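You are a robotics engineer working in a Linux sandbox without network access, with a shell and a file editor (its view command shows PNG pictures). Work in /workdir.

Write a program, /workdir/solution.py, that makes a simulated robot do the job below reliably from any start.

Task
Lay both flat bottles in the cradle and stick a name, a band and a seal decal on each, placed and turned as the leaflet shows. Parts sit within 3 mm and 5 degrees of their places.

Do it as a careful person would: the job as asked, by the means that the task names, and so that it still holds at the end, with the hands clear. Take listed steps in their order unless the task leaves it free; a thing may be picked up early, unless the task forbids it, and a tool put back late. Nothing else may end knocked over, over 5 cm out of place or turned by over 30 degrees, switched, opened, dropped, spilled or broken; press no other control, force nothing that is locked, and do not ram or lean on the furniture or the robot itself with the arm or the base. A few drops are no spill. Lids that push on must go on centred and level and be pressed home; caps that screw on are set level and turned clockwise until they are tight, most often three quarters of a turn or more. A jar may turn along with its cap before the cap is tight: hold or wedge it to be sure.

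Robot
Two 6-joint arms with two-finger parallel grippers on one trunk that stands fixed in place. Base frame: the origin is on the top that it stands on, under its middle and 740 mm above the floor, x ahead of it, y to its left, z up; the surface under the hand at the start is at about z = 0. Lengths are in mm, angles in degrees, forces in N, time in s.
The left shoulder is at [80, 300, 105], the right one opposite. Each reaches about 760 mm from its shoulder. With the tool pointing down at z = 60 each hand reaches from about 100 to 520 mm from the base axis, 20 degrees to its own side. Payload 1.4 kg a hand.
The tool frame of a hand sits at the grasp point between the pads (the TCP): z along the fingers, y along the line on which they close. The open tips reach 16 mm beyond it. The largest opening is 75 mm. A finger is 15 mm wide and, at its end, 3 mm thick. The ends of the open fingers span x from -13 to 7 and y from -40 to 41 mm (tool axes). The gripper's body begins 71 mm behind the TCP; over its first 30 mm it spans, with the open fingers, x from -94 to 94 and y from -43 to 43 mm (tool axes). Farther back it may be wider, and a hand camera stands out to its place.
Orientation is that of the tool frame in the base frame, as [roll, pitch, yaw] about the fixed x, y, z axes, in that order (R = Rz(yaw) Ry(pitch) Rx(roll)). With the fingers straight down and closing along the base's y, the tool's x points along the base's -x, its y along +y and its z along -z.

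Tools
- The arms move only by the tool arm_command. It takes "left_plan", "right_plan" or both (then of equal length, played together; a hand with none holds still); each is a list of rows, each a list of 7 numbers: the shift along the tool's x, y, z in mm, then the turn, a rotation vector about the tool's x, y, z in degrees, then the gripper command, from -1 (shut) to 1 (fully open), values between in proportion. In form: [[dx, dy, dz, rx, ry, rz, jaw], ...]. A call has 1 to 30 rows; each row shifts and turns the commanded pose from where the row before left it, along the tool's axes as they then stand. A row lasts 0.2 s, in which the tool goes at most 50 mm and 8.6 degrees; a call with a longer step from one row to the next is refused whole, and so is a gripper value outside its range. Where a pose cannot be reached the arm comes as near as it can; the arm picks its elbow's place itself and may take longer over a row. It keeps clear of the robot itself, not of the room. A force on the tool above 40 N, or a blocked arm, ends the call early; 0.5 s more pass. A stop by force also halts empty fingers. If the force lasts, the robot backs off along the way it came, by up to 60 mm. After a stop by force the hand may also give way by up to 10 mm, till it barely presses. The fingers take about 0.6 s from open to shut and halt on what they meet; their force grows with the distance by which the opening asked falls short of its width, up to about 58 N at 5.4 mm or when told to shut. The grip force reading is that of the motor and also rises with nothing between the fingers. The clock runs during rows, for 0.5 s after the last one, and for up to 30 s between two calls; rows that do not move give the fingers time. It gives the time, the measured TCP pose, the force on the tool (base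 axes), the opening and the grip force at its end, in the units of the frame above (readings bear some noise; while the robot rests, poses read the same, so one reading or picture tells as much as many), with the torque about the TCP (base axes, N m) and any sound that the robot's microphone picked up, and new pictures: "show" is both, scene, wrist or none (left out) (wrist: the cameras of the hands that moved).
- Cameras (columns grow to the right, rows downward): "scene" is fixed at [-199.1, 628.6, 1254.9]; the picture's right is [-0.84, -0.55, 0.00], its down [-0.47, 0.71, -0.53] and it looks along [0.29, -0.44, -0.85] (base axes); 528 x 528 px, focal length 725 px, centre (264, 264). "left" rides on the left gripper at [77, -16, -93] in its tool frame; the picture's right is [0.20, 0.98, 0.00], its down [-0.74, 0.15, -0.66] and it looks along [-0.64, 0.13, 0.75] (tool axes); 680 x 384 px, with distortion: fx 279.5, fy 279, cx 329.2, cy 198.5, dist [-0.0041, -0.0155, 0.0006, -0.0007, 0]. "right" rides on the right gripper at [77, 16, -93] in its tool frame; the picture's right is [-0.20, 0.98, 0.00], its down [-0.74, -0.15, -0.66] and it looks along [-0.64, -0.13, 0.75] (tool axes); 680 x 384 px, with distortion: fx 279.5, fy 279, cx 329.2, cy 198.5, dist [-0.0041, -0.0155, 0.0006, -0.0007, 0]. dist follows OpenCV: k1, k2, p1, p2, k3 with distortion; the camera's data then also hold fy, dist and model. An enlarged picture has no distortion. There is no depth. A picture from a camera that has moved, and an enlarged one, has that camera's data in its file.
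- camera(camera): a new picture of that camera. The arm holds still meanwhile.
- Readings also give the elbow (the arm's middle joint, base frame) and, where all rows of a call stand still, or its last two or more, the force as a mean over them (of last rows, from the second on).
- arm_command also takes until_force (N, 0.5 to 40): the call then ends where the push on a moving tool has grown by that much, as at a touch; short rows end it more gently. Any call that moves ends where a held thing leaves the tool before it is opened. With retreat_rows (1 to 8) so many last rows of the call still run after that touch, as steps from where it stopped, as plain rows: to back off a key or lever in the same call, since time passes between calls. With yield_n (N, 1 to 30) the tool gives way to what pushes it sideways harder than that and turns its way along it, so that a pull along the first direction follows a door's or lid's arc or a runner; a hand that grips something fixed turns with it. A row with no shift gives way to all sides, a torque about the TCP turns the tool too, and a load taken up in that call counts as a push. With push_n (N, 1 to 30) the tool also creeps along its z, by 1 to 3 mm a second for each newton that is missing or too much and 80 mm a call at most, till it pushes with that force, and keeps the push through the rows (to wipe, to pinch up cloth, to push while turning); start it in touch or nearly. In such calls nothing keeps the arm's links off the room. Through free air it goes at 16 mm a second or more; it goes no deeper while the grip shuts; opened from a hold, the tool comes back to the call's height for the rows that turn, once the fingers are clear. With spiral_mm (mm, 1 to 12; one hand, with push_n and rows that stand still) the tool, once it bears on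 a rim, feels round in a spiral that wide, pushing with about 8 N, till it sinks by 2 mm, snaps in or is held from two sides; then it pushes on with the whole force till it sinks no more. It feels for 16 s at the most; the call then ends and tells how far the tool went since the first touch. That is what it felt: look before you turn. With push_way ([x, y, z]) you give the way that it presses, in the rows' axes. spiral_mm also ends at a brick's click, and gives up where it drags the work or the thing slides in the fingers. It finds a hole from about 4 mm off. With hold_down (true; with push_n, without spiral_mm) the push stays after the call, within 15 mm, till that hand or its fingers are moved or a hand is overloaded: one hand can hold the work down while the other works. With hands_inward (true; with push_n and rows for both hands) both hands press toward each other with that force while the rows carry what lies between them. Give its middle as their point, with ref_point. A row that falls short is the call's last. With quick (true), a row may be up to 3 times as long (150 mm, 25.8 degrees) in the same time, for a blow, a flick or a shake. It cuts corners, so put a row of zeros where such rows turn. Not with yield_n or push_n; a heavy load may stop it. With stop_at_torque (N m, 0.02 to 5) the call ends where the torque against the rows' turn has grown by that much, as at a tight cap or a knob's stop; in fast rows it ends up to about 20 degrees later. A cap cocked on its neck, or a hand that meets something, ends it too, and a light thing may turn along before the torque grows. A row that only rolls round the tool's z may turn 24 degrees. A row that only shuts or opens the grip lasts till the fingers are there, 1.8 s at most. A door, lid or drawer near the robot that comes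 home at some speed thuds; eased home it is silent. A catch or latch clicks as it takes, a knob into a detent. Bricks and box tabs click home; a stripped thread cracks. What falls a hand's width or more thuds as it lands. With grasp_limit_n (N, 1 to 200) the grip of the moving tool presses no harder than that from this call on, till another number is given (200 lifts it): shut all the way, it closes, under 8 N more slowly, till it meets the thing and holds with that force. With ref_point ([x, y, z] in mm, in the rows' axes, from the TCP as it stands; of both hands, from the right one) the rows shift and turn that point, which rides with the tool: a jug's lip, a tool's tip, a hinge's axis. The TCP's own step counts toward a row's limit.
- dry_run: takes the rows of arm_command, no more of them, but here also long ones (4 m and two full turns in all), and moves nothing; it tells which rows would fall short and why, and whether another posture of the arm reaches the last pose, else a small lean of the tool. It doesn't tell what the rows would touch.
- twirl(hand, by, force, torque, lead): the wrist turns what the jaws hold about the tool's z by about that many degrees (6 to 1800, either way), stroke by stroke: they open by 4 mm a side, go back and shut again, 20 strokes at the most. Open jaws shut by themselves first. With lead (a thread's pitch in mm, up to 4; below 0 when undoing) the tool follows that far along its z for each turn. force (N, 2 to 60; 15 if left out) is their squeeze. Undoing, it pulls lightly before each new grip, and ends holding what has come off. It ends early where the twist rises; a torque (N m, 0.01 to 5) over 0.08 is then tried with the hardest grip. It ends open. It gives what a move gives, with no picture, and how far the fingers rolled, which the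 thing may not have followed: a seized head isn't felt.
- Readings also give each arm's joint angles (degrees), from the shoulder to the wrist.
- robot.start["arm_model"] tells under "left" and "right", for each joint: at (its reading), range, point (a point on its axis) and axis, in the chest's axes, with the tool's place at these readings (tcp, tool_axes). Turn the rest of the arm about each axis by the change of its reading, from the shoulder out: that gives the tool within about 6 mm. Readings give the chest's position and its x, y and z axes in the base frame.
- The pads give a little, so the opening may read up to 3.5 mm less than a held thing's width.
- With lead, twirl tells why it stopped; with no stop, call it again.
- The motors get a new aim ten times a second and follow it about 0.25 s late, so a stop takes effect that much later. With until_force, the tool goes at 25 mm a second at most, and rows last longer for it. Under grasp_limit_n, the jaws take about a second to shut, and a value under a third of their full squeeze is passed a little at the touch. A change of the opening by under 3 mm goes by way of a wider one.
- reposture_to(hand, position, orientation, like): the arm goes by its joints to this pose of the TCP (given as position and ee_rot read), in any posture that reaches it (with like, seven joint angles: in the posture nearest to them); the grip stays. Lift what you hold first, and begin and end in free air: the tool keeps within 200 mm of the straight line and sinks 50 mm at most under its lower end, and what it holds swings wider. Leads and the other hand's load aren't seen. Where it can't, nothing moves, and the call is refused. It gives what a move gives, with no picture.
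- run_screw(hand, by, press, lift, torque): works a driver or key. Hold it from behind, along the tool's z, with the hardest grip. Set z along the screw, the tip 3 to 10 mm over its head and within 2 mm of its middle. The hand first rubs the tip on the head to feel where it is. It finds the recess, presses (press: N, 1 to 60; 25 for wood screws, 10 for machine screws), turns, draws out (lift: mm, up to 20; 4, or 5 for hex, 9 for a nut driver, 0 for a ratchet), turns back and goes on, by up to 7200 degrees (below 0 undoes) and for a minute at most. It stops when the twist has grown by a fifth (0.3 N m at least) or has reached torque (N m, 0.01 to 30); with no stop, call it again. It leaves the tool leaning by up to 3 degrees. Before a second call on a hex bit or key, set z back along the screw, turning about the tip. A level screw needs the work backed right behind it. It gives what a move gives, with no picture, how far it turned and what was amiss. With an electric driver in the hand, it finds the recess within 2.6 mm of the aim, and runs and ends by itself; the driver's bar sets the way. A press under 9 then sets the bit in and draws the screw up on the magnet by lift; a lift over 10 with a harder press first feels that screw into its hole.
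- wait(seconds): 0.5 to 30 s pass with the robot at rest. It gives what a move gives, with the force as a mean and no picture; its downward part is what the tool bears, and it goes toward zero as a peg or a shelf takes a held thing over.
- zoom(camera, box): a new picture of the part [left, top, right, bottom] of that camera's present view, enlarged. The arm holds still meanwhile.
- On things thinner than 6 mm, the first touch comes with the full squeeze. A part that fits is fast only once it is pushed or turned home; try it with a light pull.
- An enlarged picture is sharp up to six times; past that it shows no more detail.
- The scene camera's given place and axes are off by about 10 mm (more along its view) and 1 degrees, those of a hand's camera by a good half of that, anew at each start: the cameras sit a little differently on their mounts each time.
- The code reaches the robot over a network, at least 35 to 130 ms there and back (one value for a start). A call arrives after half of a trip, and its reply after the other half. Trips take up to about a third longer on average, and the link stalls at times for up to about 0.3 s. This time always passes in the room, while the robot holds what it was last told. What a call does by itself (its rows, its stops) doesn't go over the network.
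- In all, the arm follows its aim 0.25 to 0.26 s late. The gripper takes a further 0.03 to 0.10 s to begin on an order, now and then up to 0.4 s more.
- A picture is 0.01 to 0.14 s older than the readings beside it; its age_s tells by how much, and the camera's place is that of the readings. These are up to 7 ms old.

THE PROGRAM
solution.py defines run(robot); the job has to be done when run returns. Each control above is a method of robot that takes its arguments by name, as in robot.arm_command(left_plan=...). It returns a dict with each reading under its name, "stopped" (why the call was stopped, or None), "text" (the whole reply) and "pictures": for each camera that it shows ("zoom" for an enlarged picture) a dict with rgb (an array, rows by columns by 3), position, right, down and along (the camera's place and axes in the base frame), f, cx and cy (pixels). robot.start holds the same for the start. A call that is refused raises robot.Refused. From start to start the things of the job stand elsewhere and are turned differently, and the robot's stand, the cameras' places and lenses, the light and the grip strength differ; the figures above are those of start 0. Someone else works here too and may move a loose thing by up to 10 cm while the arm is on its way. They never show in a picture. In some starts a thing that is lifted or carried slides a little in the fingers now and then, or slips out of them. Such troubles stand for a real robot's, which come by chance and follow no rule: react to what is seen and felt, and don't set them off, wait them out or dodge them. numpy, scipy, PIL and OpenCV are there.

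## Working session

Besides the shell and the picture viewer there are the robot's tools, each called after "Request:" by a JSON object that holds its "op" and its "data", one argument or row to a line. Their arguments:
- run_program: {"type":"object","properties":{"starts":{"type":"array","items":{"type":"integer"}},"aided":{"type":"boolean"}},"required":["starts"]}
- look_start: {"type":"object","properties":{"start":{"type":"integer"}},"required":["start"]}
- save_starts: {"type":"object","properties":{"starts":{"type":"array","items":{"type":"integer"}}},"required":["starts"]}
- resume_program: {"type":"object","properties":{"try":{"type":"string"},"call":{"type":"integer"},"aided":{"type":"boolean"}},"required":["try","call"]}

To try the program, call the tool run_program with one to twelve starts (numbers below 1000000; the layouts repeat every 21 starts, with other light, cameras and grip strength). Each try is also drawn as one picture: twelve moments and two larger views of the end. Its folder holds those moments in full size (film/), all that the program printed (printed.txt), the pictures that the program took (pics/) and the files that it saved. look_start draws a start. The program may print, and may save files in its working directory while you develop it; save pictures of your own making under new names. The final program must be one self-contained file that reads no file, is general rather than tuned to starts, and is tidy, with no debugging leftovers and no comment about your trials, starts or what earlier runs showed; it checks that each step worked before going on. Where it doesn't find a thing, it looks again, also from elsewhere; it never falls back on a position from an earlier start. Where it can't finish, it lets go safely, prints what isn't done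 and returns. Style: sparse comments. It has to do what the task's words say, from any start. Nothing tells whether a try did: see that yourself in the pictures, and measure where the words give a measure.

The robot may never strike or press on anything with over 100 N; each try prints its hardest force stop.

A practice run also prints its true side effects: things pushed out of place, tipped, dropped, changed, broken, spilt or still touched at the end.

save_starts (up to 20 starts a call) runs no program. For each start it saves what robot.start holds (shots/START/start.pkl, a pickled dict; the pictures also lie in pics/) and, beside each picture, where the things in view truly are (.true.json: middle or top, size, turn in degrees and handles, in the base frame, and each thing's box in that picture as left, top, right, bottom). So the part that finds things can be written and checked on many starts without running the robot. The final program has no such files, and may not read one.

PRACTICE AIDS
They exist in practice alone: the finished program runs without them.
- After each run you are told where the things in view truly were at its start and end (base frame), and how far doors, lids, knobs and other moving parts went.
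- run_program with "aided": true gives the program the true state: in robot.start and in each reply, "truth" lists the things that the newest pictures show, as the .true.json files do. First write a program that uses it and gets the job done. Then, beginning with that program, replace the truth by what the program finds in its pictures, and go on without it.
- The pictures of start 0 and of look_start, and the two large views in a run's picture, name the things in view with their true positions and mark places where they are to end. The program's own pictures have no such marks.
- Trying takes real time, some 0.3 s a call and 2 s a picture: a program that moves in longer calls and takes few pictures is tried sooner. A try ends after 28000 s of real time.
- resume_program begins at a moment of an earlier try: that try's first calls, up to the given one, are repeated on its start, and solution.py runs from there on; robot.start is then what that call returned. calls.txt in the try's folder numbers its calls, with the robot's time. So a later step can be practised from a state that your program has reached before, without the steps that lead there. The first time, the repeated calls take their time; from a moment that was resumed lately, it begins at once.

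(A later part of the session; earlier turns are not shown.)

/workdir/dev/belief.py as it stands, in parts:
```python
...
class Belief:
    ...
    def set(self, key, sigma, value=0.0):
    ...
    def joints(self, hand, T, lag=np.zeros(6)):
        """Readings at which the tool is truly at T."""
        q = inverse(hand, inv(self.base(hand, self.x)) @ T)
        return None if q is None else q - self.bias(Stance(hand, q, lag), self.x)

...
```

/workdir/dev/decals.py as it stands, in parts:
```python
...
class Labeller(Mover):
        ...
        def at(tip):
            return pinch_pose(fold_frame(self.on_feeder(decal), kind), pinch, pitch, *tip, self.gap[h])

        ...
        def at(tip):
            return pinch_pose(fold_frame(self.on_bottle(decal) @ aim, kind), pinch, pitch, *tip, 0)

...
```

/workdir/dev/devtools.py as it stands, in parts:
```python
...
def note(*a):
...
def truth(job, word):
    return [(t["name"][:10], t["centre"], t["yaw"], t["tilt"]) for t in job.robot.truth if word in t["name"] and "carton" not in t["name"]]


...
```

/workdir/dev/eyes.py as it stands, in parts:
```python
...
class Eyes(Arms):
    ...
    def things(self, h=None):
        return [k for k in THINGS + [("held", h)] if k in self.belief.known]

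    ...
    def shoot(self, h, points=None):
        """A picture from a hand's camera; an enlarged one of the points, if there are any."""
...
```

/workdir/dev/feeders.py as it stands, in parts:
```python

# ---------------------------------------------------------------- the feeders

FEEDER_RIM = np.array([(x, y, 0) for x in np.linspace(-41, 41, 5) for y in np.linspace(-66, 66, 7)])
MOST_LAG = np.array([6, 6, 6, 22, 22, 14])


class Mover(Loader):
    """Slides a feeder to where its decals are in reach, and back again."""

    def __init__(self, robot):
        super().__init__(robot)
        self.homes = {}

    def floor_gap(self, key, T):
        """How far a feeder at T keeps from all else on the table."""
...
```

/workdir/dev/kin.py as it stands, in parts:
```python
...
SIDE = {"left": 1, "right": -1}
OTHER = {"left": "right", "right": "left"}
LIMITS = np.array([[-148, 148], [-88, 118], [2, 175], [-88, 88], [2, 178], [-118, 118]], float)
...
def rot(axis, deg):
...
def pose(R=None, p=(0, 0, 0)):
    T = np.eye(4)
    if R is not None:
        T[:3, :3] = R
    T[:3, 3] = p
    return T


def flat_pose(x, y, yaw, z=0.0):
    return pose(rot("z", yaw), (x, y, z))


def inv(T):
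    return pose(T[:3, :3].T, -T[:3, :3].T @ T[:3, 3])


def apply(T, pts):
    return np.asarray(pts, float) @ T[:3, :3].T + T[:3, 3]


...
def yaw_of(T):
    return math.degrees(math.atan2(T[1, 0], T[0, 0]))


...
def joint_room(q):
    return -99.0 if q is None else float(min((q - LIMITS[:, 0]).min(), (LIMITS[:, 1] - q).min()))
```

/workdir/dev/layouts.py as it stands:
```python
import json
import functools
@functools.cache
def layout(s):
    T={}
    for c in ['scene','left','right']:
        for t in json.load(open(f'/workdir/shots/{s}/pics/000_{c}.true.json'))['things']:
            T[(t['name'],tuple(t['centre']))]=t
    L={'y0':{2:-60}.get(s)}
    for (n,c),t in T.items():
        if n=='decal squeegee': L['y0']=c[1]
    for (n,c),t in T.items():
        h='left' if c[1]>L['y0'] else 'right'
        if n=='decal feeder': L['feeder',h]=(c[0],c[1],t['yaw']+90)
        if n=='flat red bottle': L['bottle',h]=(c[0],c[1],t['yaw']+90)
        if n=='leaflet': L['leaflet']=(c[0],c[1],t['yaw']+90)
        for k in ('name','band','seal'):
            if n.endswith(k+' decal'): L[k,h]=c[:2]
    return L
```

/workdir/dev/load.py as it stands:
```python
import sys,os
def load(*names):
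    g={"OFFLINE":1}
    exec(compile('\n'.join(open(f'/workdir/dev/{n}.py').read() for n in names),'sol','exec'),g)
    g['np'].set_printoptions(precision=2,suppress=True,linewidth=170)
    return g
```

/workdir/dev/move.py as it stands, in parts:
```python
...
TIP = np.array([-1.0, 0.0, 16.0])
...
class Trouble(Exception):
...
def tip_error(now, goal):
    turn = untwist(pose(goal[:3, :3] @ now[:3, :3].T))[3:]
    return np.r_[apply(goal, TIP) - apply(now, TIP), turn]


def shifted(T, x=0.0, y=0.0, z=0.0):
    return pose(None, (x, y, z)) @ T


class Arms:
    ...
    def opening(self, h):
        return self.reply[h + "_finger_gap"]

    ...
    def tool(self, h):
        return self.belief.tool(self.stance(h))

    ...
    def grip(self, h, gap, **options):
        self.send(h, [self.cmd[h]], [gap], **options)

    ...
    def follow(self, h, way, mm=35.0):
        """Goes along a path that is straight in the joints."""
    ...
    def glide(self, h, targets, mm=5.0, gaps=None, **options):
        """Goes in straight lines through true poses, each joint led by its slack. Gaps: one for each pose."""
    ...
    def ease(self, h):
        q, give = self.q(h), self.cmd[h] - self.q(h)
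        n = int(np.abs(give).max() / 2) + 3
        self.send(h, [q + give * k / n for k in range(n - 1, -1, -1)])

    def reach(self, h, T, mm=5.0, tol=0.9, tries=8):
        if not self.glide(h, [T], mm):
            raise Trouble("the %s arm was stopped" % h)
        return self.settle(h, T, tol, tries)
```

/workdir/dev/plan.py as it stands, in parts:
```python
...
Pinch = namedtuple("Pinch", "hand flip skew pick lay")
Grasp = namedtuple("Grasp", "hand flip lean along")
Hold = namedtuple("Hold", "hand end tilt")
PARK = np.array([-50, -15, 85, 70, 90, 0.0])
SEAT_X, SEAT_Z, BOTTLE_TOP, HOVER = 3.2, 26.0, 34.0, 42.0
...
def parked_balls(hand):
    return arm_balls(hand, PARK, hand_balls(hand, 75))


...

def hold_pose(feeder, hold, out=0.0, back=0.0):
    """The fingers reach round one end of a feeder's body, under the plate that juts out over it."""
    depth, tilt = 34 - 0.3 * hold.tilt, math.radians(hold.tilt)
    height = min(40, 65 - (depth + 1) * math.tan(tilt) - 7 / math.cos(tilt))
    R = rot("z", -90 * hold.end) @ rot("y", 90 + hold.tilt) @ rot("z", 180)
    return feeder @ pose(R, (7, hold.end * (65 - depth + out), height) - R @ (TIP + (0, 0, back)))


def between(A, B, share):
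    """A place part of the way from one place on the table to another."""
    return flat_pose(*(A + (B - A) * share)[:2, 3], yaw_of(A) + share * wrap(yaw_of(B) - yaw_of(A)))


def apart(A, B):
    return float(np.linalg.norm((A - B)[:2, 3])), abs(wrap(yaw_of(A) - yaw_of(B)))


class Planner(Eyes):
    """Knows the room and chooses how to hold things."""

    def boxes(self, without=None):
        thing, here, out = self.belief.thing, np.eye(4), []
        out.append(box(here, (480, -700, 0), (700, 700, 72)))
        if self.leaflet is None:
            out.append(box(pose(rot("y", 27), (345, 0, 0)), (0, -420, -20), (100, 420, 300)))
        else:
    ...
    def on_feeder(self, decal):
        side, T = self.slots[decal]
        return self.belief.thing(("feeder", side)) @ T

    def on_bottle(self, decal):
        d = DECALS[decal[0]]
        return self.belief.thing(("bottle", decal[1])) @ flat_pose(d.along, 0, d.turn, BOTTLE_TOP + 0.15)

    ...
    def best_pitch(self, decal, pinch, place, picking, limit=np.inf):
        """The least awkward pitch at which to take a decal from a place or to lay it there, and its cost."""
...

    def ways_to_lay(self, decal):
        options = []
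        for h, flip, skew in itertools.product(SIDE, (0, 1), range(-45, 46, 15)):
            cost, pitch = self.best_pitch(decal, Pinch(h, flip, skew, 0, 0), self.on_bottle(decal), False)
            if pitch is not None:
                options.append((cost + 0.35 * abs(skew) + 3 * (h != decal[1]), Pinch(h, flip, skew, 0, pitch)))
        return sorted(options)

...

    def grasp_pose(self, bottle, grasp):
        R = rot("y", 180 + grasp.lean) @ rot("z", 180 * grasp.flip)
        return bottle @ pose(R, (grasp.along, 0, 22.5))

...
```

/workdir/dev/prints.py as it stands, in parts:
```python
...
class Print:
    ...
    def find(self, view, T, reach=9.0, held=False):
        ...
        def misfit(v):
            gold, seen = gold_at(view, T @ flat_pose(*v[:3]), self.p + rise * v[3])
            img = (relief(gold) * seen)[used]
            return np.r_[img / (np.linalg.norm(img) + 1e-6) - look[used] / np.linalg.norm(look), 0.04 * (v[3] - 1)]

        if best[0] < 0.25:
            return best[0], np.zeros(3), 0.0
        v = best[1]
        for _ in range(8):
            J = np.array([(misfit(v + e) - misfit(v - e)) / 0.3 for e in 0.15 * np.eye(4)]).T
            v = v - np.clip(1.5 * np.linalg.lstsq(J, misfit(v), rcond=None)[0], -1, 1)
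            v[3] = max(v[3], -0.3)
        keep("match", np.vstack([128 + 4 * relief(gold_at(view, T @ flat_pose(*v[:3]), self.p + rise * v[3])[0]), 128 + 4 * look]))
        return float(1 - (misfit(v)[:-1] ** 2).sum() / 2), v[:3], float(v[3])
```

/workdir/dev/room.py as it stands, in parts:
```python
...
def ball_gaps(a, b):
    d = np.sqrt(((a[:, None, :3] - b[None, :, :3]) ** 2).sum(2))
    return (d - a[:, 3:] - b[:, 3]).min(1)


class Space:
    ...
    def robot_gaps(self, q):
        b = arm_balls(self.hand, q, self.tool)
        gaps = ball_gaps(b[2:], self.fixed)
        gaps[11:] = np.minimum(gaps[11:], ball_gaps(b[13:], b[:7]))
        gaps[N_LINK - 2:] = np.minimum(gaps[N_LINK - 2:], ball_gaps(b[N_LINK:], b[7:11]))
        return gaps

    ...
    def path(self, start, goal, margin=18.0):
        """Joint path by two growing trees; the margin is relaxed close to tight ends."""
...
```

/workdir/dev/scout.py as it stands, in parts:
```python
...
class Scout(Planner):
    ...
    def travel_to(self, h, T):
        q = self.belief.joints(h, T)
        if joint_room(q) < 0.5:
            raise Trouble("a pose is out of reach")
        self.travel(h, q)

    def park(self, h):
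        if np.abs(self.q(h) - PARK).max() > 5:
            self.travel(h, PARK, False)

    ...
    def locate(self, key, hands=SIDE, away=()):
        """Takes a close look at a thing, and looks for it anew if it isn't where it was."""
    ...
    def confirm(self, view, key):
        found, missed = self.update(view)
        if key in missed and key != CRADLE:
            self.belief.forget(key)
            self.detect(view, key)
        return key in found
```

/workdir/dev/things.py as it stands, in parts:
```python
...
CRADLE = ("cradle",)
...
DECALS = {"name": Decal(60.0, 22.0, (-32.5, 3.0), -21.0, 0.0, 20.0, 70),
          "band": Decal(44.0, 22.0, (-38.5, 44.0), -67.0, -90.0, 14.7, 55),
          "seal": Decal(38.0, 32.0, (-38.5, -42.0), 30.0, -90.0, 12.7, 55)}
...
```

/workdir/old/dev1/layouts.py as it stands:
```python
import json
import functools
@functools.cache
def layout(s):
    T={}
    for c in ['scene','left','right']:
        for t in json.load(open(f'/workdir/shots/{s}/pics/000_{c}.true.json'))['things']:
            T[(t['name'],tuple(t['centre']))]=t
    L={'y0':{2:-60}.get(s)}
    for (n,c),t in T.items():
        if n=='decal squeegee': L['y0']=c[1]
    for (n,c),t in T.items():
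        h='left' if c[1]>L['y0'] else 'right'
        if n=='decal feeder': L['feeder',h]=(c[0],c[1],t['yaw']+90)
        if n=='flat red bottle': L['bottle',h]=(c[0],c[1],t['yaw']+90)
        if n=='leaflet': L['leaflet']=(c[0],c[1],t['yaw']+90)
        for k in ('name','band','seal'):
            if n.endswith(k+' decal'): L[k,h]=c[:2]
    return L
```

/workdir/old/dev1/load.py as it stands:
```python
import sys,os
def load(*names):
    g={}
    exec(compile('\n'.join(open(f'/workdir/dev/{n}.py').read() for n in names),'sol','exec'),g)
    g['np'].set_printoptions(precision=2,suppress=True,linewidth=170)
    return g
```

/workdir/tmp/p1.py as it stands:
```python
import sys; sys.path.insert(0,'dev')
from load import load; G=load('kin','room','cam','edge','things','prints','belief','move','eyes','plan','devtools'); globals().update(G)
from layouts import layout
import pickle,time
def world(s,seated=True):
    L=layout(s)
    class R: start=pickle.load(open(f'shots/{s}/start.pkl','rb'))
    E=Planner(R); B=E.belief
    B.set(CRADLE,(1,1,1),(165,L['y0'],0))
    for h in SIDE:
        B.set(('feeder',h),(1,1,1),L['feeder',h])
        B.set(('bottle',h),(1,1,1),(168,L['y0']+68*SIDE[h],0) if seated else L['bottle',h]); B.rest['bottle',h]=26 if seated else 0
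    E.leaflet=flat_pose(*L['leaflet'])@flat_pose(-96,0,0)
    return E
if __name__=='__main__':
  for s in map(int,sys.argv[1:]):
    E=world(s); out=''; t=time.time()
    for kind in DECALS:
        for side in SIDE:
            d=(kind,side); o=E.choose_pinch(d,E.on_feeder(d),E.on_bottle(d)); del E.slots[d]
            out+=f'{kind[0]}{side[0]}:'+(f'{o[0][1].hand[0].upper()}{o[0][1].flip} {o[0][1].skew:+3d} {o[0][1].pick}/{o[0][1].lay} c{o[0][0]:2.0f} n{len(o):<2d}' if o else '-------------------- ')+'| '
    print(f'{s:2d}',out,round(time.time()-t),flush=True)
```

```bash
cd /workdir && python - <<'E'
s=open('dev/plan.py').read()
a=s.index('    def ways_to_lay'); b=s.index('    def grasp_pose')
s=s[:a]+'''    def supposing(self, key, T, question, *arguments):
        """The answer to a question if a thing stood at T."""
        i = self.belief.at[key]
        kept, self.belief.x[i] = self.belief.x[i], (*T[:2, 3], yaw_of(T))
        answer = question(*arguments)
        self.belief.x[i] = kept
        return answer

    def ways_to_lay(self, decal):
        """Pinches that would do at the bottle with the decal's feeder out of the way, and the least they cost."""
        options, feeder = [], ("feeder", self.slots[decal][0])
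        for h, flip, skew in itertools.product(SIDE, (0, 1), range(-45, 46, 15)):
            pinch, extra = Pinch(h, flip, skew, 0, 0), 0.35 * abs(skew) + 3 * (h != decal[1])
            cost, pitch = self.supposing(feeder, flat_pose(-999, 0, 0), self.best_pitch, decal, pinch,
                                         self.on_bottle(decal), False)
            if pitch is not None:
                options.append((cost + extra, extra, pinch))
        return sorted(options)

    def choose_pinch(self, decal, lays, limit=np.inf):
        best = (limit, None)
        for least, extra, pinch in lays:
            cost, pick = self.best_pitch(decal, pinch, self.on_feeder(decal), True, best[0] - least)
            if pick is not None:
                more, lay = self.best_pitch(decal, pinch, self.on_bottle(decal), False, best[0] - cost - extra)
                if lay is not None:
                    best = cost + more + extra, pinch._replace(pick=pick, lay=lay)
        return best

'''+s[b:]
s=s.replace('''Hold = namedtuple("Hold", "hand end tilt")
''','')
a=s.index('def hold_pose'); b=s.index('class Planner')
geo=s[a:b]; s=s[:a]+s[b:]
open('dev/plan.py','w').write(s)
open('dev/feeders.py','w').write('''

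# ---------------------------------------------------------------- the feeders

Hold = namedtuple("Hold", "hand end tilt")
HOLDS = [Hold(h, end, tilt) for tilt in (55, 65, 45) for h in SIDE for end in (1, -1)]
FEEDER_RIM = np.array([(x, y, 0) for x in np.linspace(-41, 41, 5) for y in np.linspace(-66, 66, 7)])
# spots on a feeder's plain walls, their x pointing into it
WALL_SPOTS = [flat_pose(39.5, y, 180, 22) for y in (-50, 50)] + [
    flat_pose(x, 65 * end, -90 * end, 22) for x in (-12, 7, 26) for end in (1, -1)]
MOST_LAG = np.array([6, 6, 6, 22, 22, 14])


'''+geo+'''def pushed(start, spot, slant, mm, radius=65.0):
    """Places through which a feeder goes as a fingertip pushes it at a spot, at a slant to the wall."""
    places, way = [start], spot[:3, :3] @ rot("z", slant)[:, 0]
    turn = np.cross(spot[:3, 3] - (7, 0, 0), way)[2] / radius ** 2
    for _ in range(int(mm / 8)):
        places.append(places[-1] @ flat_pose(*8 * way[:2], math.degrees(8 * turn)))
    return places


class Mover(Loader):
    """Slides a feeder to where its decals are in reach, and back again."""

    def __init__(self, robot):
        super().__init__(robot)
        self.homes = {}

    def floor_gap(self, key, T):
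        """How far a feeder at T keeps from all else on the table."""
        thing = self.belief.thing
        plots = [(thing(CRADLE), (-96, -112), (92, 112)), (thing(CRADLE), (135, -73), (165, 73))]
        plots += [(thing(CRADLE), (x - 13, -136), (x + 13, 136)) for x in (-60, 60)]
        plots += [(flat_pose(60, 300 * s, 0), (-40, -102), (40, 102)) for s in (1, -1)]
        plots.append((flat_pose(345, 0, 0), (0, -420), (300, 420)) if self.leaflet is None
                     else (self.leaflet, (-10, -218), (300, 218)))
        sizes = {"feeder": ((-62, -66), (41, 66)), "bottle": ((-87, -29), (87, 29))}
        plots += [(thing(other), *sizes[other[0]]) for other in self.things() if other not in (key, CRADLE)]
        gaps = []
        for frame, low, high in plots:
            p = apply(inv(frame) @ T, FEEDER_RIM)[:, :2]
            gaps.append(np.linalg.norm(np.maximum(np.maximum(low - p, p - high), 0), axis=1).min())
        return min(gaps)

    def free_way(self, key, places):
        need = np.clip(self.floor_gap(key, places[0]) - 3, 0.5, 8)
        return all(self.floor_gap(key, T) > need for T in places[:1:-1])

    def choose_hold(self, key, places, limit=12.0):
        """The least awkward hold in which a hand can take a feeder through the places, and its cost."""
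        best = (limit, None)
        for hold in HOLDS:
            steps = [(hold_pose(T, hold, *off), 75) for T in places for off in ((0, 0), (10, 40))]
            strain = self.strain(hold.hand, steps, key) if best[0] > 0 else None
            if strain is not None and strain < best[0]:
                best = strain, hold
        return best

    def lead(self, h, T, tries):
        """Drives a loaded arm to a true pose by leading it the more the farther it stays behind."""
        for _ in range(tries):
            q, miss = self.q(h), tip_error(self.tool(h), T)
            note("   lead", miss.round(1), (self.cmd[h] - q).round(1), self.reply[h + "_ft_force"])
            if np.linalg.norm(miss[:3]) < 4 and abs(miss[5]) < 3:
                break
            lag = np.clip(self.cmd[h] - q + np.clip(self.belief.joints(h, T) - q, -5, 5), -MOST_LAG, MOST_LAG)
            if not self.follow(h, [self.cmd[h], np.clip(q + lag, LIMITS[:, 0] + 1, LIMITS[:, 1] - 1)], 6):
                raise Trouble("the feeder doesn't slide")

    def close_in(self, h, key, gap, poses):
        """Goes through tool poses given in a feeder's frame, with a look before each."""
        self.homes.setdefault(key, self.belief.thing(key))
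        self.park(OTHER[h])
        self.grip(h, gap)
        self.travel_to(h, self.belief.thing(key) @ poses[0])
        for T in poses:
            self.confirm(self.shoot(h), key)
            self.reach(h, self.belief.thing(key) @ T, 4, 1.5, 3)

    def convey(self, h, key, places, grip, lift):
        try:
            for T in places[1:]:
                self.lead(h, shifted(T @ grip, z=lift), 5 if T is places[-1] else 2)
        finally:
            self.ease(h)
            T = self.tool(h) @ inv(grip)
            self.belief.set(key, (5, 5, 5), (*T[:2, 3], yaw_of(T)))
            note("  conveyed", self.belief.x[self.belief.at[key]], truth(self, "feeder"))

    def drag(self, key, hold, goal):
        h, poses = hold.hand, [hold_pose(np.eye(4), hold, *off) for off in ((10, 40), (10, 0), (0, 0))]
        self.close_in(h, key, 75, poses)
        try:
            self.grip(h, 0, grasp_limit_n=200)
            if not 60 < self.opening(h) < 71:
                raise Trouble("the feeder wasn't grasped")
            start = self.belief.thing(key)
            self.convey(h, key, stages(start, goal), inv(start) @ self.tool(h), 3)
        finally:
            self.grip(h, 75)
            self.glide(h, [self.tool(h) @ inv(poses[2]) @ T for T in poses[1::-1]], 5)

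    def nudge(self, key):
        """Pushes a feeder that stands too near an arm's foot until a hand can get hold of it."""
        start, pushes = self.belief.thing(key), []
        for spot, slant, mm in itertools.product(WALL_SPOTS, (-25, 0, 25), (16, 24, 32, 40, 56)):
            places = pushed(start, spot, slant, mm)
            if self.free_way(key, places) and self.choose_hold(key, places[-1:], 0.5)[1]:
                pushes.append((mm + 0.2 * abs(slant), spot, places))
        for _, spot, places in sorted(pushes, key=lambda p: p[0]):
            for h, roll, tilt in itertools.product(SIDE, (0, 90, -90, 45, -45), (14, 22)):
                R = rot("y", 180 - tilt) @ rot("z", 180 + roll)
                touch = spot @ pose(R, -R @ TIP - (2 + 3 * (roll == 0), 0, 0))
                poses = [shifted(touch, *spot[:3, :3] @ off) for off in ((-22, 0, 62), (-8, 0, 0))]
                strains = [self.supposing(key, T, self.strain, h, [(T @ P, 0) for P in poses]) for T in (start, places[-1])]
                if None not in strains and max(strains) < 14:
                    note("nudge", h, spot[:2, 3], roll, tilt, strains, places[-1][:2, 3], yaw_of(places[-1]))
                    self.close_in(h, key, 0, poses)
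                    self.convey(h, key, [self.belief.thing(key) @ inv(start) @ T for T in places], touch, 0)
                    self.glide(h, [self.tool(h) @ inv(touch) @ T for T in poses[::-1]], 5)
                    return
        raise Trouble("no hand can get at the feeder")

    def effort(self, lays, limit):
        """What it costs to take the decals from their feeder to the bottle; infinite beyond the limit."""
        total = sum(ways[0][0] for ways in lays.values())
        for decal, ways in lays.items():
            cost, pinch = self.choose_pinch(decal, ways, limit - total + ways[0][0])
            if pinch is None:
                return np.inf
            total += cost - ways[0][0]
        return total

    def better_place(self, key, lays, limit):
        start, goals, best = self.belief.thing(key), [], (limit, None, None)
        for x, y, yaw in itertools.product(range(210, 345, 20), range(-75, 76, 25), range(-36, 37, 12)):
            goal = flat_pose(x, start[1, 3] + y, yaw)
            goals.append((np.dot(apart(start, goal), (0.08, 0.12)), goal))
        for price, goal in sorted(goals, key=lambda g: g[0]):
            places = stages(start, goal)
            if self.floor_gap(key, goal) > 12:
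                cost = price + self.supposing(key, goal, self.effort, lays, best[0] - price)
                if cost < best[0] and self.free_way(key, places):
                    hold = self.choose_hold(key, [start, between(start, goal, 0.5), goal])[1]
                    if hold:
                        best = cost, hold, goal
        note("better place", best[0], best[1], best[2] is not None and (best[2][:2, 3], yaw_of(best[2])))
        return best[1:]

    def present(self, side):
        """Slides a feeder to a better place if its decals are out of reach or hard to get at."""
        key = ("feeder", side)
        lays = {decal: self.ways_to_lay(decal) for decal, (feeder, _) in self.slots.items() if feeder == side}
        if not all(lays.values()):
            raise Trouble("no hand can reach the bottle")
        for _ in range(6):
            self.locate(key)
            effort = self.effort(lays, 300)
            note("effort", side, effort, self.belief.x[self.belief.at[key]])
            if self.choose_hold(key, [self.belief.thing(key)])[1]:
                hold, goal = self.better_place(key, lays, min(effort - 30, 250))
                if hold is None:
                    return
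                self.drag(key, hold, goal)
            elif effort == np.inf:
                self.nudge(key)
            else:
                return

    def put_back(self, key):
        """Slides a feeder back to where it stood, or as near to that as a hand can hold it. Tells if it is near."""
        home = self.homes[key]
        goals = [shifted(home @ flat_pose(0, 0, turn), x, y) for x in range(-30, 31, 6) for y in range(-30, 31, 10)
                 for turn in range(-20, 21, 5)]
        for left in range(4, -1, -1):
            self.locate(key)
            start = self.belief.thing(key)
            note("astray", key, astray(start, home))
            if astray(start, home) < 0.3 or not left:
                break
            for goal in sorted(goals, key=lambda T: astray(T, home) + 0.01 * sum(apart(T, home))):
                if astray(goal, home) < min(astray(start, home) - 0.15, 0.7):
                    hold = self.choose_hold(key, [start, between(start, goal, 0.5), goal], 4)[1]
                    if hold and self.free_way(key, stages(start, goal)):
                        self.drag(key, hold, goal)
                        break
            else:
                break
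        return astray(start, home) < 0.9
''')
s=open('dev/feeders.py').read()
s=s.replace('''def pushed(''','''def astray(T, home):
    """How far a thing is from its home, as a share of what still counts as in its place."""
    return max(np.divide(apart(T, home), (50, 30)))


def stages(start, goal):
    n = int(max(np.divide(apart(start, goal), (15, 8)))) + 1
    return [between(start, goal, k / n) for k in range(n + 1)]


def pushed(''')
open('dev/feeders.py','w').write(s)
E
sed -i "s/'eyes','plan','devtools'/'eyes','plan','scout','bottles','feeders','devtools'/; s/E=Planner(R)/E=Mover(R)/" tmp/p1.py
cat > tmp/p5.py <<'E'
import sys; sys.path.insert(0,'tmp')
from p1 import *
def fake(E):
    def put(key,T): E.homes.setdefault(key,E.belief.thing(key)); E.belief.set(key,(1,1,1),(*T[:2,3],yaw_of(T)))
    E.locate=lambda *a,**k:None; E.close_in=lambda *a:None; E.glide=lambda *a:None
    E.drag=lambda key,hold,goal:put(key,goal); E.convey=lambda h,key,places,*a:put(key,places[-1])
for s in map(int,sys.argv[1:]):
    E=world(s); fake(E); print('== layout',s)
    for side in SIDE:
        t=time.time()
        try: E.present(side)
        except Trouble as e: print('TROUBLE',e)
        print('  ',side,[(k[0],round(c),p and tuple(p)) for k in DECALS for c,p in [E.choose_pinch((k,side),E.ways_to_lay((k,side)))]],round(time.time()-t),'s',flush=True)
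    for key in list(E.homes): E.put_back(key)
E
timeout 500 python tmp/p5.py 3 8 0 > tmp/t1.txt 2>&1 & timeout 500 python tmp/p5.py 9 11 7 > tmp/t2.txt 2>&1; wait; cat tmp/t1.txt tmp/t2.txt | cut -c1-200
```

```text
== layout 3
effort left inf [174. 163.   9.]
TROUBLE no hand can get at the feeder
Traceback (most recent call last):
  File "/workdir/tmp/p5.py", line 13, in <module>
    print('  ',side,[(k[0],round(c),p and tuple(p)) for k in DECALS for c,p in [E.choose_pinch((k,side),E.ways_to_lay((k,side)))]],round(time.time()-t),'s',flush=True)
                           ~~~~~^^^
OverflowError: cannot convert float infinity to integer
== layout 9
effort left inf [158. 181.  -2.]
nudge left [26. 65.] 0 14 [np.float64(7.206839408170257), np.float64(2.8884243321281033)] [165.46 158.25] -16.545138309446294
effort left inf [165.46 158.25 -16.55]
better place 17.23662208405965 Hold(hand='left', end=1, tilt=55) (array([290.  , 183.25]), -24.000000000000004)
effort left 6.180000000000001 [290.   183.25 -24.  ]
better place -23.82 None False
   left [('n', 6, ('left', 0, 0, 50, 65)), ('b', 0, ('left', 0, 0, 50, 50)), ('s', 0, ('left', 1, 0, 50, 50))] 15 s
effort right 72.376886586956 [ 302. -307.  -17.]
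better place 29.370788924030958 Hold(hand='right', end=-1, tilt=55) (array([ 330., -232.]), -36.0)
effort right 20.68629050495082 [ 330. -232.  -36.]
better place -9.313709495049181 None False
   right [('n', 11, ('right', 1, 0, 50, 65)), ('b', 6, ('left', 1, 0, 40, 55)), ('s', 3, ('left', 0, 0, 50, 50))] 19 s
astray ('feeder', 'left') 2.640383069180323
astray ('feeder', 'left') 0.3333333333333333
astray ('feeder', 'right') 1.6011246047700347
astray ('feeder', 'right') 0.0
== layout 11
effort left 47.93138127501733 [289. 286.  17.]
better place 10.8 Hold(hand='left', end=1, tilt=55) (array([310., 286.]), 0.0)
effort left 7.08 [310. 286.   0.]
better place -22.92 None False
   left [('n', 6, ('left', 0, 0, 50, 65)), ('b', 1, ('left', 1, 0, 50, 55)), ('s', 0, ('left', 1, 0, 50, 50))] 7 s
effort right inf [ 194. -183.   -9.]
nudge right [39.5 50. ] 0 14 [np.float64(3.568327749227169), np.float64(3.641743588630593)] [ 165.08 -169.89] 16.625323141273245
effort right inf [ 165.08 -169.89   16.63]
better place 35.6613384732068 Hold(hand='right', end=-1, tilt=65) (array([ 330.  , -219.89]), -36.0)
effort right 15.559915321374028 [ 330.   -219.89  -36.  ]
better place -14.440084678625972 None False
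   right [('n', 6, ('right', 1, 0, 50, 65)), ('b', 6, ('left', 1, 0, 40, 40)), ('s', 4, ('left', 0, 0, 50, 45))] 41 s
astray ('feeder', 'left') 0.5666666666666667
astray ('feeder', 'left') 0.0
astray ('feeder', 'right') 2.8182805410676828
astray ('feeder', 'right') 0.24
== layout 7
effort left 112.77801866982567 [140. 148.  35.]
   left [('n', 19, ('right', 1, 0, 55, 65)), ('b', 62, ('right', 1, 0, 55, 85)), ('s', 32, ('left', 1, -30, 40, 55))] 5 s
effort right inf [ 264. -287.   37.]
better place 47.525900938899746 Hold(hand='right', end=-1, tilt=65) (array([ 330., -287.]), -36.0)
effort right 33.485900938899746 [ 330. -287.  -36.]
better place 3.4859009388997464 None False
   right [('n', 11, ('right', 1, 0, 50, 65)), ('b', 8, ('left', 1, -15, 50, 50)), ('s', 14, ('left', 1, -15, 35, 50))] 27 s
astray ('feeder', 'right') 2.433333333333333
astray ('feeder', 'right') 0.0
```

```bash
cd /workdir && sed -i 's/round(c),p and/c,p and/' tmp/p5.py && cat > tmp/p6.py <<'E'
import sys; sys.path.insert(0,'tmp')
from p1 import *
E=world(3); key=('feeder','left'); start=E.belief.thing(key); print(E.floor_gap(key,start))
for spot,slant in itertools.product(WALL_SPOTS,(-25,0,25)):
    row=''
    for mm in (16,24,32,40,56):
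        P=pushed(start,spot,slant,mm); c=E.choose_hold(key,P[-1:],99)[0]
        row+=f' | {P[-1][0,3]:.0f},{P[-1][1,3]:.0f},{yaw_of(P[-1]):.0f} g{E.floor_gap(key,P[-1]):.0f} h{c:.0f}'
    st=[]
    for h,roll,tilt in itertools.product(SIDE,(0,90,-90,45,-45),(14,22)):
        R=rot("y",180-tilt)@rot("z",180+roll); touch=spot@pose(R,-R@TIP-(2+3*(roll==0),0,0))
        s=E.strain(h,[(start@shifted(touch,*spot[:3,:3]@off),0) for off in ((-22,0,62),(-8,0,0))])
        if s is not None: st.append(f'{h[0]}{roll}/{tilt}:{s:.0f}')
    print(spot[:2,3],slant,row,st if slant==0 else '')
E
python tmp/p6.py
```

```text
23.180103342944115
[ 39.5 -50. ] -25  | 159,168,2 g15 h99 | 151,171,-1 g11 h99 | 144,175,-5 g5 h99 | 137,178,-8 g0 h99 | 124,188,-15 g0 h99 
[ 39.5 -50. ] 0  | 158,161,-2 g19 h99 | 150,162,-7 g15 h99 | 142,163,-13 g9 h99 | 134,164,-18 g2 h99 | 119,170,-29 g0 h99 ['l0/14:4', 'l0/22:7', 'l90/22:9', 'l45/14:12', 'l45/22:8', 'l-45/14:12', 'l-45/22:7']
[ 39.5 -50. ] 25  | 160,155,-4 g16 h99 | 153,152,-10 g15 h99 | 145,150,-17 g13 h12 | 137,149,-23 g12 h7 | 121,149,-36 g0 h0 
[39.5 50. ] -25  | 158,167,22 g0 h99 | 150,167,28 g0 h99 | 142,167,35 g0 h99 | 135,165,41 g0 h99 | 119,160,54 g0 h99 
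[39.5 50. ] 0  | 158,160,20 g0 h99 | 151,157,25 g0 h99 | 144,154,31 g0 h99 | 137,150,36 g0 h99 | 124,140,47 g0 h99 ['l0/14:4', 'l0/22:7', 'l90/22:10', 'l45/14:12', 'l45/22:7', 'l-45/14:12', 'l-45/22:9']
[39.5 50. ] 25  | 161,154,16 g4 h99 | 155,148,19 g1 h99 | 149,143,23 g5 h99 | 144,137,26 g8 h99 | 134,124,33 g0 h99 
[-12.  65.] -25  | 170,147,19 g10 h99 | 169,140,24 g11 h99 | 169,132,28 g2 h99 | 170,124,33 g0 h99 | 173,108,43 g0 h99 
[-12.  65.] 0  | 177,147,13 g12 h99 | 179,139,15 g5 h99 | 181,132,17 g0 h99 | 183,124,19 g0 h99 | 189,109,23 g0 h99 []
[-12.  65.] 25  | 183,150,7 g11 h99 | 187,143,6 g3 h99 | 191,136,5 g0 h99 | 195,129,3 g0 h13 | 203,115,1 g0 h0 
[-12. -65.] -25  | 178,178,11 g25 h99 | 180,186,12 g26 h99 | 182,194,13 g27 h99 | 184,202,15 g27 h99 | 186,218,17 g28 h99 
[-12. -65.] 0  | 172,179,5 g25 h99 | 171,187,3 g27 h99 | 171,195,1 g29 h99 | 171,203,-1 g30 h99 | 171,219,-5 g28 h16 ['l-45/14:13', 'r90/22:15', 'r-90/22:9', 'r-45/14:13']
[-12. -65.] 25  | 166,177,-1 g25 h99 | 162,184,-6 g24 h99 | 160,191,-10 g19 h99 | 158,199,-15 g15 h14 | 156,215,-25 g6 h1 
[ 7. 65.] -25  | 170,148,15 g13 h99 | 169,140,18 g8 h99 | 168,132,21 g2 h99 | 167,124,24 g0 h99 | 167,108,30 g0 h99 
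[ 7. 65.] 0  | 177,147,9 g10 h99 | 178,139,9 g4 h99 | 179,131,9 g0 h99 | 180,123,9 g0 h99 | 183,108,9 g0 h99 []
[ 7. 65.] 25  | 183,150,3 g10 h99 | 186,142,0 g0 h14 | 190,135,-3 g0 h3 | 193,128,-6 g0 h0 | 198,113,-12 g0 h0 
[  7. -65.] -25  | 178,178,15 g21 h99 | 179,186,18 g20 h99 | 180,194,21 g19 h99 | 181,202,24 g17 h99 | 181,218,30 g12 h11 
[  7. -65.] 0  | 171,179,9 g21 h99 | 170,187,9 g19 h99 | 169,195,9 g18 h99 | 168,203,9 g17 h99 | 165,218,9 g14 h13 ['l-45/14:12', 'r90/22:20', 'r-90/22:9', 'r-45/14:12']
[  7. -65.] 25  | 165,176,3 g21 h99 | 162,184,0 g21 h99 | 158,191,-3 g18 h99 | 155,198,-6 g14 h99 | 150,213,-12 g6 h99 
[26. 65.] -25  | 170,148,11 g14 h99 | 168,140,12 g8 h99 | 166,132,13 g1 h99 | 164,124,15 g0 h99 | 162,108,17 g0 h99 
[26. 65.] 0  | 176,147,5 g9 h99 | 177,139,3 g0 h99 | 177,131,1 g0 h99 | 177,123,-1 g0 h17 | 177,107,-5 g0 h4 ['l0/14:19', 'l0/22:16', 'l45/14:11', 'l45/22:7']
[26. 65.] 25  | 182,149,-1 g7 h16 | 186,142,-6 g0 h1 | 188,135,-10 g0 h0 | 190,127,-15 g0 h0 | 192,111,-25 g0 h0 
[ 26. -65.] -25  | 178,179,19 g18 h99 | 179,186,24 g15 h99 | 179,194,28 g11 h99 | 178,202,33 g8 h99 | 175,218,43 g0 h0 
[ 26. -65.] 0  | 171,179,13 g16 h99 | 169,187,15 g13 h99 | 167,194,17 g9 h99 | 165,202,19 g4 h99 | 159,217,23 g0 h10 ['l45/14:12', 'l-45/14:12', 'r-90/22:7', 'r-45/14:12']
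[ 26. -65.] 25  | 165,176,7 g17 h99 | 161,183,6 g14 h99 | 157,190,5 g11 h99 | 153,197,3 g8 h99 | 145,211,1 g3 h99 
```

```bash
cd /workdir && python - <<'E'
s=open('dev/feeders.py').read()
s=s.replace('''FEEDER_RIM = np.array([(x, y, 0) for x in np.linspace(-41, 41, 5) for y in np.linspace(-66, 66, 7)])
''','''FEEDER_FOOT = np.array([(x, y, 0) for x in np.linspace(-25, 39, 5) for y in np.linspace(-65, 65, 9)])
FEEDER_BRIM = np.array([(-62, y, 0) for y in (-45, -20, 5, 30, 55)] + [(-41, -66, 0), (-41, 66, 0)])
POSTS = np.array([(0, 0, 0, 45), (60, 300, 0, 55), (60, -300, 0, 55)])
''')
s=s.replace('''        gaps = []
        for frame, low, high in plots:
            p = apply(inv(frame) @ T, FEEDER_RIM)[:, :2]''','''        gaps = [ball_gaps(np.c_[apply(T, FEEDER_BRIM), FEEDER_BRIM[:, 2]], POSTS).min()]
        for frame, low, high in plots:
            p = apply(inv(frame) @ T, FEEDER_FOOT)[:, :2]''')
s=s.replace('''        need = np.clip(self.floor_gap(key, places[0]) - 3, 0.5, 8)
        return all(self.floor_gap(key, T) > need for T in places[:1:-1])''','''        need = np.clip(self.floor_gap(key, places[0]) - 3, 0.5, 6)
        return all(self.floor_gap(key, T) > need for T in places[:0:-1])''')
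a=s.index('    def nudge'); b=s.index('    def effort')
s=s[:a]+'''    def choose_touch(self, key, spot, places):
        """A hand, and its poses in the feeder's frame on the way to pushing at a spot."""
        options = []
        for h, roll, tilt in itertools.product(SIDE, (0, 90, -90, 45, -45), (14, 22)):
            R = rot("y", 180 - tilt) @ rot("z", 180 + roll)
            poses = [spot @ pose(R, off - R @ TIP) for off in ((-26, 0, 62), (-12, 0, 0), (-4, 0, 0))]
            strains = [self.supposing(key, T, self.strain, h, [(T @ P, 0) for P in poses[:2]]) for T in places]
            if None not in strains and max(strains) < 14:
                options.append((max(strains), len(options), h, poses))
        return min(options)[2:] if options else None

    def nudge(self, key):
        """Pushes a feeder that stands too near an arm's foot toward where that arm can get hold of it."""
        start, hold = self.belief.thing(key), Hold(key[1], SIDE[key[1]], 65)
        space, plans = self.space(hold.hand, 75, key, parked_balls(OTHER[hold.hand])), []
        spots = [spot for spot in WALL_SPOTS if self.choose_touch(key, spot, [start])]

        def elbow_room(T):
            qs = [self.belief.joints(hold.hand, hold_pose(T, hold, *off)) for off in ((0, 0), (10, 40))]
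            return min([32] + [space.robot_gaps(q).min() if joint_room(q) > -60 else -99 for q in qs])

        def pushes(T):
            ways = [(spot, pushed(T, spot, slant, mm)) for spot in spots for slant in (-25, 0, 25) for mm in (16, 32)]
            return [(spot, places) for spot, places in ways if self.free_way(key, places)]

        for spot, places in pushes(start):
            ends = [elbow_room(more[-1]) - len(more) - 3 for _, more in pushes(places[-1])]
            plans.append((max(ends + [elbow_room(places[-1])]) - len(places), spot, places))
        for gain, spot, places in sorted(plans, key=lambda p: -p[0]):
            touch = gain > elbow_room(start) - 5 and self.choose_touch(key, spot, places[-1:] + [start])
            if touch:
                h, poses = touch
                note("nudge", h, spot[:2, 3], gain, elbow_room(start), places[-1][:2, 3], yaw_of(places[-1]))
                self.close_in(h, key, 0, poses[:2])
                self.convey(h, key, [self.belief.thing(key) @ inv(start) @ T for T in places], poses[2], 0)
                self.glide(h, [self.tool(h) @ inv(poses[2]) @ T for T in poses[1::-1]], 5)
                return
        raise Trouble("no hand can get at the feeder")

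'''+s[b:]
s=s.replace('''            if self.choose_hold(key, [self.belief.thing(key)])[1]:
                hold, goal''','''            if self.choose_hold(key, [self.belief.thing(key)], 4)[1]:
                hold, goal''')
s=s.replace("for _ in range(6):\n            self.locate(key)\n            effort","for _ in range(8):\n            self.locate(key)\n            effort")
open('dev/feeders.py','w').write(s)
E
timeout 550 python tmp/p5.py 3 8 0 2 5 > tmp/t1.txt 2>&1 & timeout 550 python tmp/p5.py 9 11 19 13 14 > tmp/t2.txt 2>&1; wait; cat tmp/t1.txt tmp/t2.txt | sed 's/np.float64//g' | grep -v "None False"| cut -c1-170
```

```text
== layout 3
effort left inf [174. 163.   9.]
nudge left [ 39.5 -50. ] 21 -22.43629617239975 [158.77 167.87] 2.1477674122303876
effort left inf [158.77 167.87   2.15]
nudge left [26. 65.] 27 -17.753910162335288 [169.6  137.91] -17.24575033369801
effort left inf [169.6  137.91 -17.25]
better place 34.710962133588424 Hold(hand='left', end=1, tilt=55) (array([270.  , 212.91]), -24.000000000000004)
effort left 23.874566430394406 [270.   212.91 -24.  ]
   left [('n', 8.66, ('left', 0, 0, 60, 65)), ('b', (1.7465481619069045), ('left', 1, 0, 50, 50)), ('s', (13.468018268487501), ('left', 1, 0, 50, 50))] 31 s
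effort right 88.38986018395508 [ 291. -209.  -24.]
better place 38.114629187447115 Hold(hand='right', end=-1, tilt=55) (array([ 310., -234.]), -36.0)
effort right 34.162578232549905 [ 310. -234.  -36.]
   right [('n', (11.089899852720707), ('right', 1, 0, 50, 65)), ('b', 8.41, ('left', 1, -15, 50, 50)), ('s', 14.662678379829195, ('left', 1, -15, 35, 50))] 12 s
astray ('feeder', 'left') 2.1639454619332996
astray ('feeder', 'left') 0.5
astray ('feeder', 'right') 0.6280127387243033
astray ('feeder', 'right') 0.0
== layout 8
effort left 73.01092484173635 [277. 193.  11.]
better place 28.865062157836356 Hold(hand='left', end=1, tilt=65) (array([290., 268.]), -12.0)
effort left 20.015595842961137 [290. 268. -12.]
   left [('n', 8.66, ('left', 0, 0, 60, 65)), ('b', 1.06, ('left', 1, 0, 50, 55)), ('s', (10.295595842961138), ('left', 1, 0, 50, 50))] 7 s
effort right inf [ 156. -208.    1.]
nudge right [ 26. -65.] 25.687097806724083 -9.746883108254451 [ 165.17 -177.49] 20.3935177459284
effort right inf [ 165.17 -177.49   20.39]
better place 48.89507416117779 Hold(hand='right', end=-1, tilt=55) (array([ 310.  , -252.49]), -36.0)
effort right 29.080000000000002 [ 310.   -252.49  -36.  ]
   right [('n', 5.86, ('right', 1, 0, 50, 65)), ('b', 8.41, ('left', 1, -15, 50, 50)), ('s', 14.81, ('left', 1, -15, 30, 50))] 31 s
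astray ('feeder', 'left') 1.5223665787188052
astray ('feeder', 'left') 0.12
astray ('feeder', 'right') 3.205960405442391
astray ('feeder', 'right') 0.41182520563948005
== layout 0
effort left 19.099050602222455 [294. 105.  30.]
   left [('n', 8.86, ('right', 1, 0, 50, 65)), ('b', 0.16, ('left', 0, 0, 50, 50)), ('s', 10.079050602222456, ('left', 0, 0, 50, 50))] 5 s
effort right inf [ 244. -303.  -13.]
better place 45.56588529788476 Hold(hand='right', end=-1, tilt=55) (array([ 330., -303.]), -36.0)
effort right 35.92588529788476 [ 330. -303.  -36.]
   right [('n', (11.089899852720707), ('right', 1, 0, 50, 65)), ('b', 8.41, ('left', 1, -15, 50, 50)), ('s', (16.425985445164052), ('left', 1, -15, 35, 50))] 34 s
astray ('feeder', 'right') 1.72
astray ('feeder', 'right') 0.0
== layout 2
effort left inf [191. 183. -37.]
better place 12.928906395477313 Hold(hand='left', end=1, tilt=65) (array([270., 158.]), -36.0)
effort left 6.180000000000001 [270. 158. -36.]
   left [('n', 5.86, ('left', 0, 0, 50, 65)), ('b', 0.16, ('left', 0, 0, 50, 50)), ('s', 0.16, ('left', 1, 0, 50, 50))] 9 s
effort right inf [ 256. -303.   14.]
better place 46.95087519214353 Hold(hand='right', end=-1, tilt=65) (array([ 310., -253.]), -36.0)
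effort right 35.06339695439182 [ 310. -253.  -36.]
   right [('n', (11.089899852720707), ('right', 1, 0, 50, 65)), ('b', 8.41, ('left', 1, -15, 50, 50)), ('s', 15.56349710167111, ('left', 1, -15, 35, 50))] 39 s
astray ('feeder', 'left') 1.6572265988693278
astray ('feeder', 'left') 0.0
astray ('feeder', 'right') 1.6666666666666667
astray ('feeder', 'right') 0.0
== layout 5
effort left 23.32133395480239 [296. 174.   6.]
   left [('n', 5.86, ('left', 0, 0, 50, 65)), ('b', (12.051333954802391), ('left', 0, 0, 50, 50)), ('s', 5.41, ('left', 0, 15, 50, 50))] 5 s
effort right inf [ 211. -250.    3.]
better place 31.837815787729532 Hold(hand='right', end=-1, tilt=55) (array([ 330., -225.]), -36.0)
effort right 17.43 [ 330. -225.  -36.]
   right [('n', 5.86, ('right', 1, 0, 50, 65)), ('b', 8.41, ('left', 1, -15, 50, 50)), ('s', 3.16, ('left', 0, 0, 50, 50))] 33 s
astray ('feeder', 'right') 2.4319539469323836
astray ('feeder', 'right') 0.0
== layout 9
effort left inf [158. 181.  -2.]
nudge left [26. 65.] 27 -8.34696207834049 [166.64 150.34] -21.393517745928396
effort left inf [166.64 150.34 -21.39]
better place 16.56257469463367 Hold(hand='left', end=1, tilt=55) (array([290.  , 175.34]), -24.000000000000004)
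effort left 6.180000000000001 [290.   175.34 -24.  ]
   left [('n', 5.86, ('left', 0, 0, 50, 65)), ('b', 0.16, ('left', 0, 0, 50, 50)), ('s', 0.16, ('left', 1, 0, 50, 50))] 11 s
effort right 72.376886586956 [ 302. -307.  -17.]
better place 29.370788924030958 Hold(hand='right', end=-1, tilt=55) (array([ 330., -232.]), -36.0)
effort right 20.68629050495082 [ 330. -232.  -36.]
   right [('n', (11.089899852720707), ('right', 1, 0, 50, 65)), ('b', 6.436390652230111, ('left', 1, 0, 40, 55)), ('s', 3.16, ('left', 0, 0, 50, 50))] 22 s
astray ('feeder', 'left') 2.6424295149682964
astray ('feeder', 'left') 0.3333333333333333
astray ('feeder', 'right') 1.6011246047700347
astray ('feeder', 'right') 0.0
== layout 11
effort left 47.93138127501733 [289. 286.  17.]
better place 10.8 Hold(hand='left', end=1, tilt=55) (array([310., 286.]), 0.0)
effort left 7.08 [310. 286.   0.]
   left [('n', 5.86, ('left', 0, 0, 50, 65)), ('b', 1.06, ('left', 1, 0, 50, 55)), ('s', 0.16, ('left', 1, 0, 50, 50))] 6 s
effort right inf [ 194. -183.   -9.]
nudge right [ 26. -65.] 27.823330119667744 1.6830270510161967 [ 202.37 -169.38] 0.6967588729641973
effort right inf [ 202.37 -169.38    0.7 ]
better place 29.26792039055192 Hold(hand='right', end=-1, tilt=45) (array([ 330.  , -194.38]), -36.0)
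effort right 14.459915321374028 [ 330.   -194.38  -36.  ]
   right [('n', 5.86, ('right', 1, 0, 50, 65)), ('b', 4.46, ('left', 1, 0, 45, 40)), ('s', 4.139915321374028, ('left', 0, 0, 50, 45))] 41 s
astray ('feeder', 'left') 0.5666666666666667
astray ('feeder', 'left') 0.0
astray ('feeder', 'right') 2.7295074895524745
astray ('feeder', 'right') 0.24
== layout 19
effort left 43.80545705080893 [300. 204.  30.]
   left [('n', 5.86, ('left', 0, 0, 50, 65)), ('b', 12.764614326669935, ('left', 0, 15, 50, 60)), ('s', 25.180842724138998, ('left', 0, 15, 50, 65))] 7 s
effort right inf [ 188. -151.   28.]
better place 90.90488276066864 Hold(hand='right', end=-1, tilt=55) (array([ 270., -226.]), -24.000000000000004)
effort right 75.7747983966145 [ 270. -226.  -24.]
better place 21.099915321374027 Hold(hand='right', end=-1, tilt=45) (array([ 330., -201.]), -36.0)
effort right 14.459915321374028 [ 330. -201.  -36.]
   right [('n', 5.86, ('right', 1, 0, 50, 65)), ('b', 4.46, ('left', 1, 0, 45, 40)), ('s', 4.139915321374028, ('left', 0, 0, 50, 45))] 65 s
astray ('feeder', 'right') 3.01091348264941
astray ('feeder', 'right') 0.46647615158762407
astray ('feeder', 'right') 0.2
== layout 13
effort left 134.02620347715373 [271. 241.  32.]
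better place 15.48 Hold(hand='left', end=1, tilt=55) (array([310., 241.]), -12.0)
effort left 7.08 [310. 241. -12.]
   left [('n', 5.86, ('left', 0, 0, 50, 65)), ('b', 1.06, ('left', 1, 0, 50, 55)), ('s', 0.16, ('left', 1, 0, 50, 50))] 18 s
effort right 20.808818474459915 [ 323. -128.  -12.]
   right [('n', 5.86, ('right', 1, 0, 50, 65)), ('b', (10.014680251384625), ('left', 0, 0, 50, 35)), ('s', (4.934138223075289), ('left', 0, 0, 50, 45))] 5 s
astray ('feeder', 'left') 1.4666666666666666
astray ('feeder', 'left') 0.0
== layout 14
effort left 11.349385387203158 [334. 247.  -1.]
   left [('n', 5.86, ('left', 0, 0, 50, 65)), ('b', 1.06, ('left', 1, 0, 50, 55)), ('s', 4.429385387203158, ('left', 1, 0, 50, 50))] 5 s
effort right inf [ 237. -196.  -13.]
better place 27.157942625048783 Hold(hand='right', end=-1, tilt=45) (array([ 290., -171.]), -36.0)
effort right 19.709915321374027 [ 290. -171.  -36.]
   right [('n', 5.96, ('left', 0, 0, 50, 60)), ('b', 8.41, ('left', 1, -15, 50, 50)), ('s', 5.339915321374028, ('left', 0, 0, 40, 45))] 34 s
astray ('feeder', 'right') 1.1720068259186889
```

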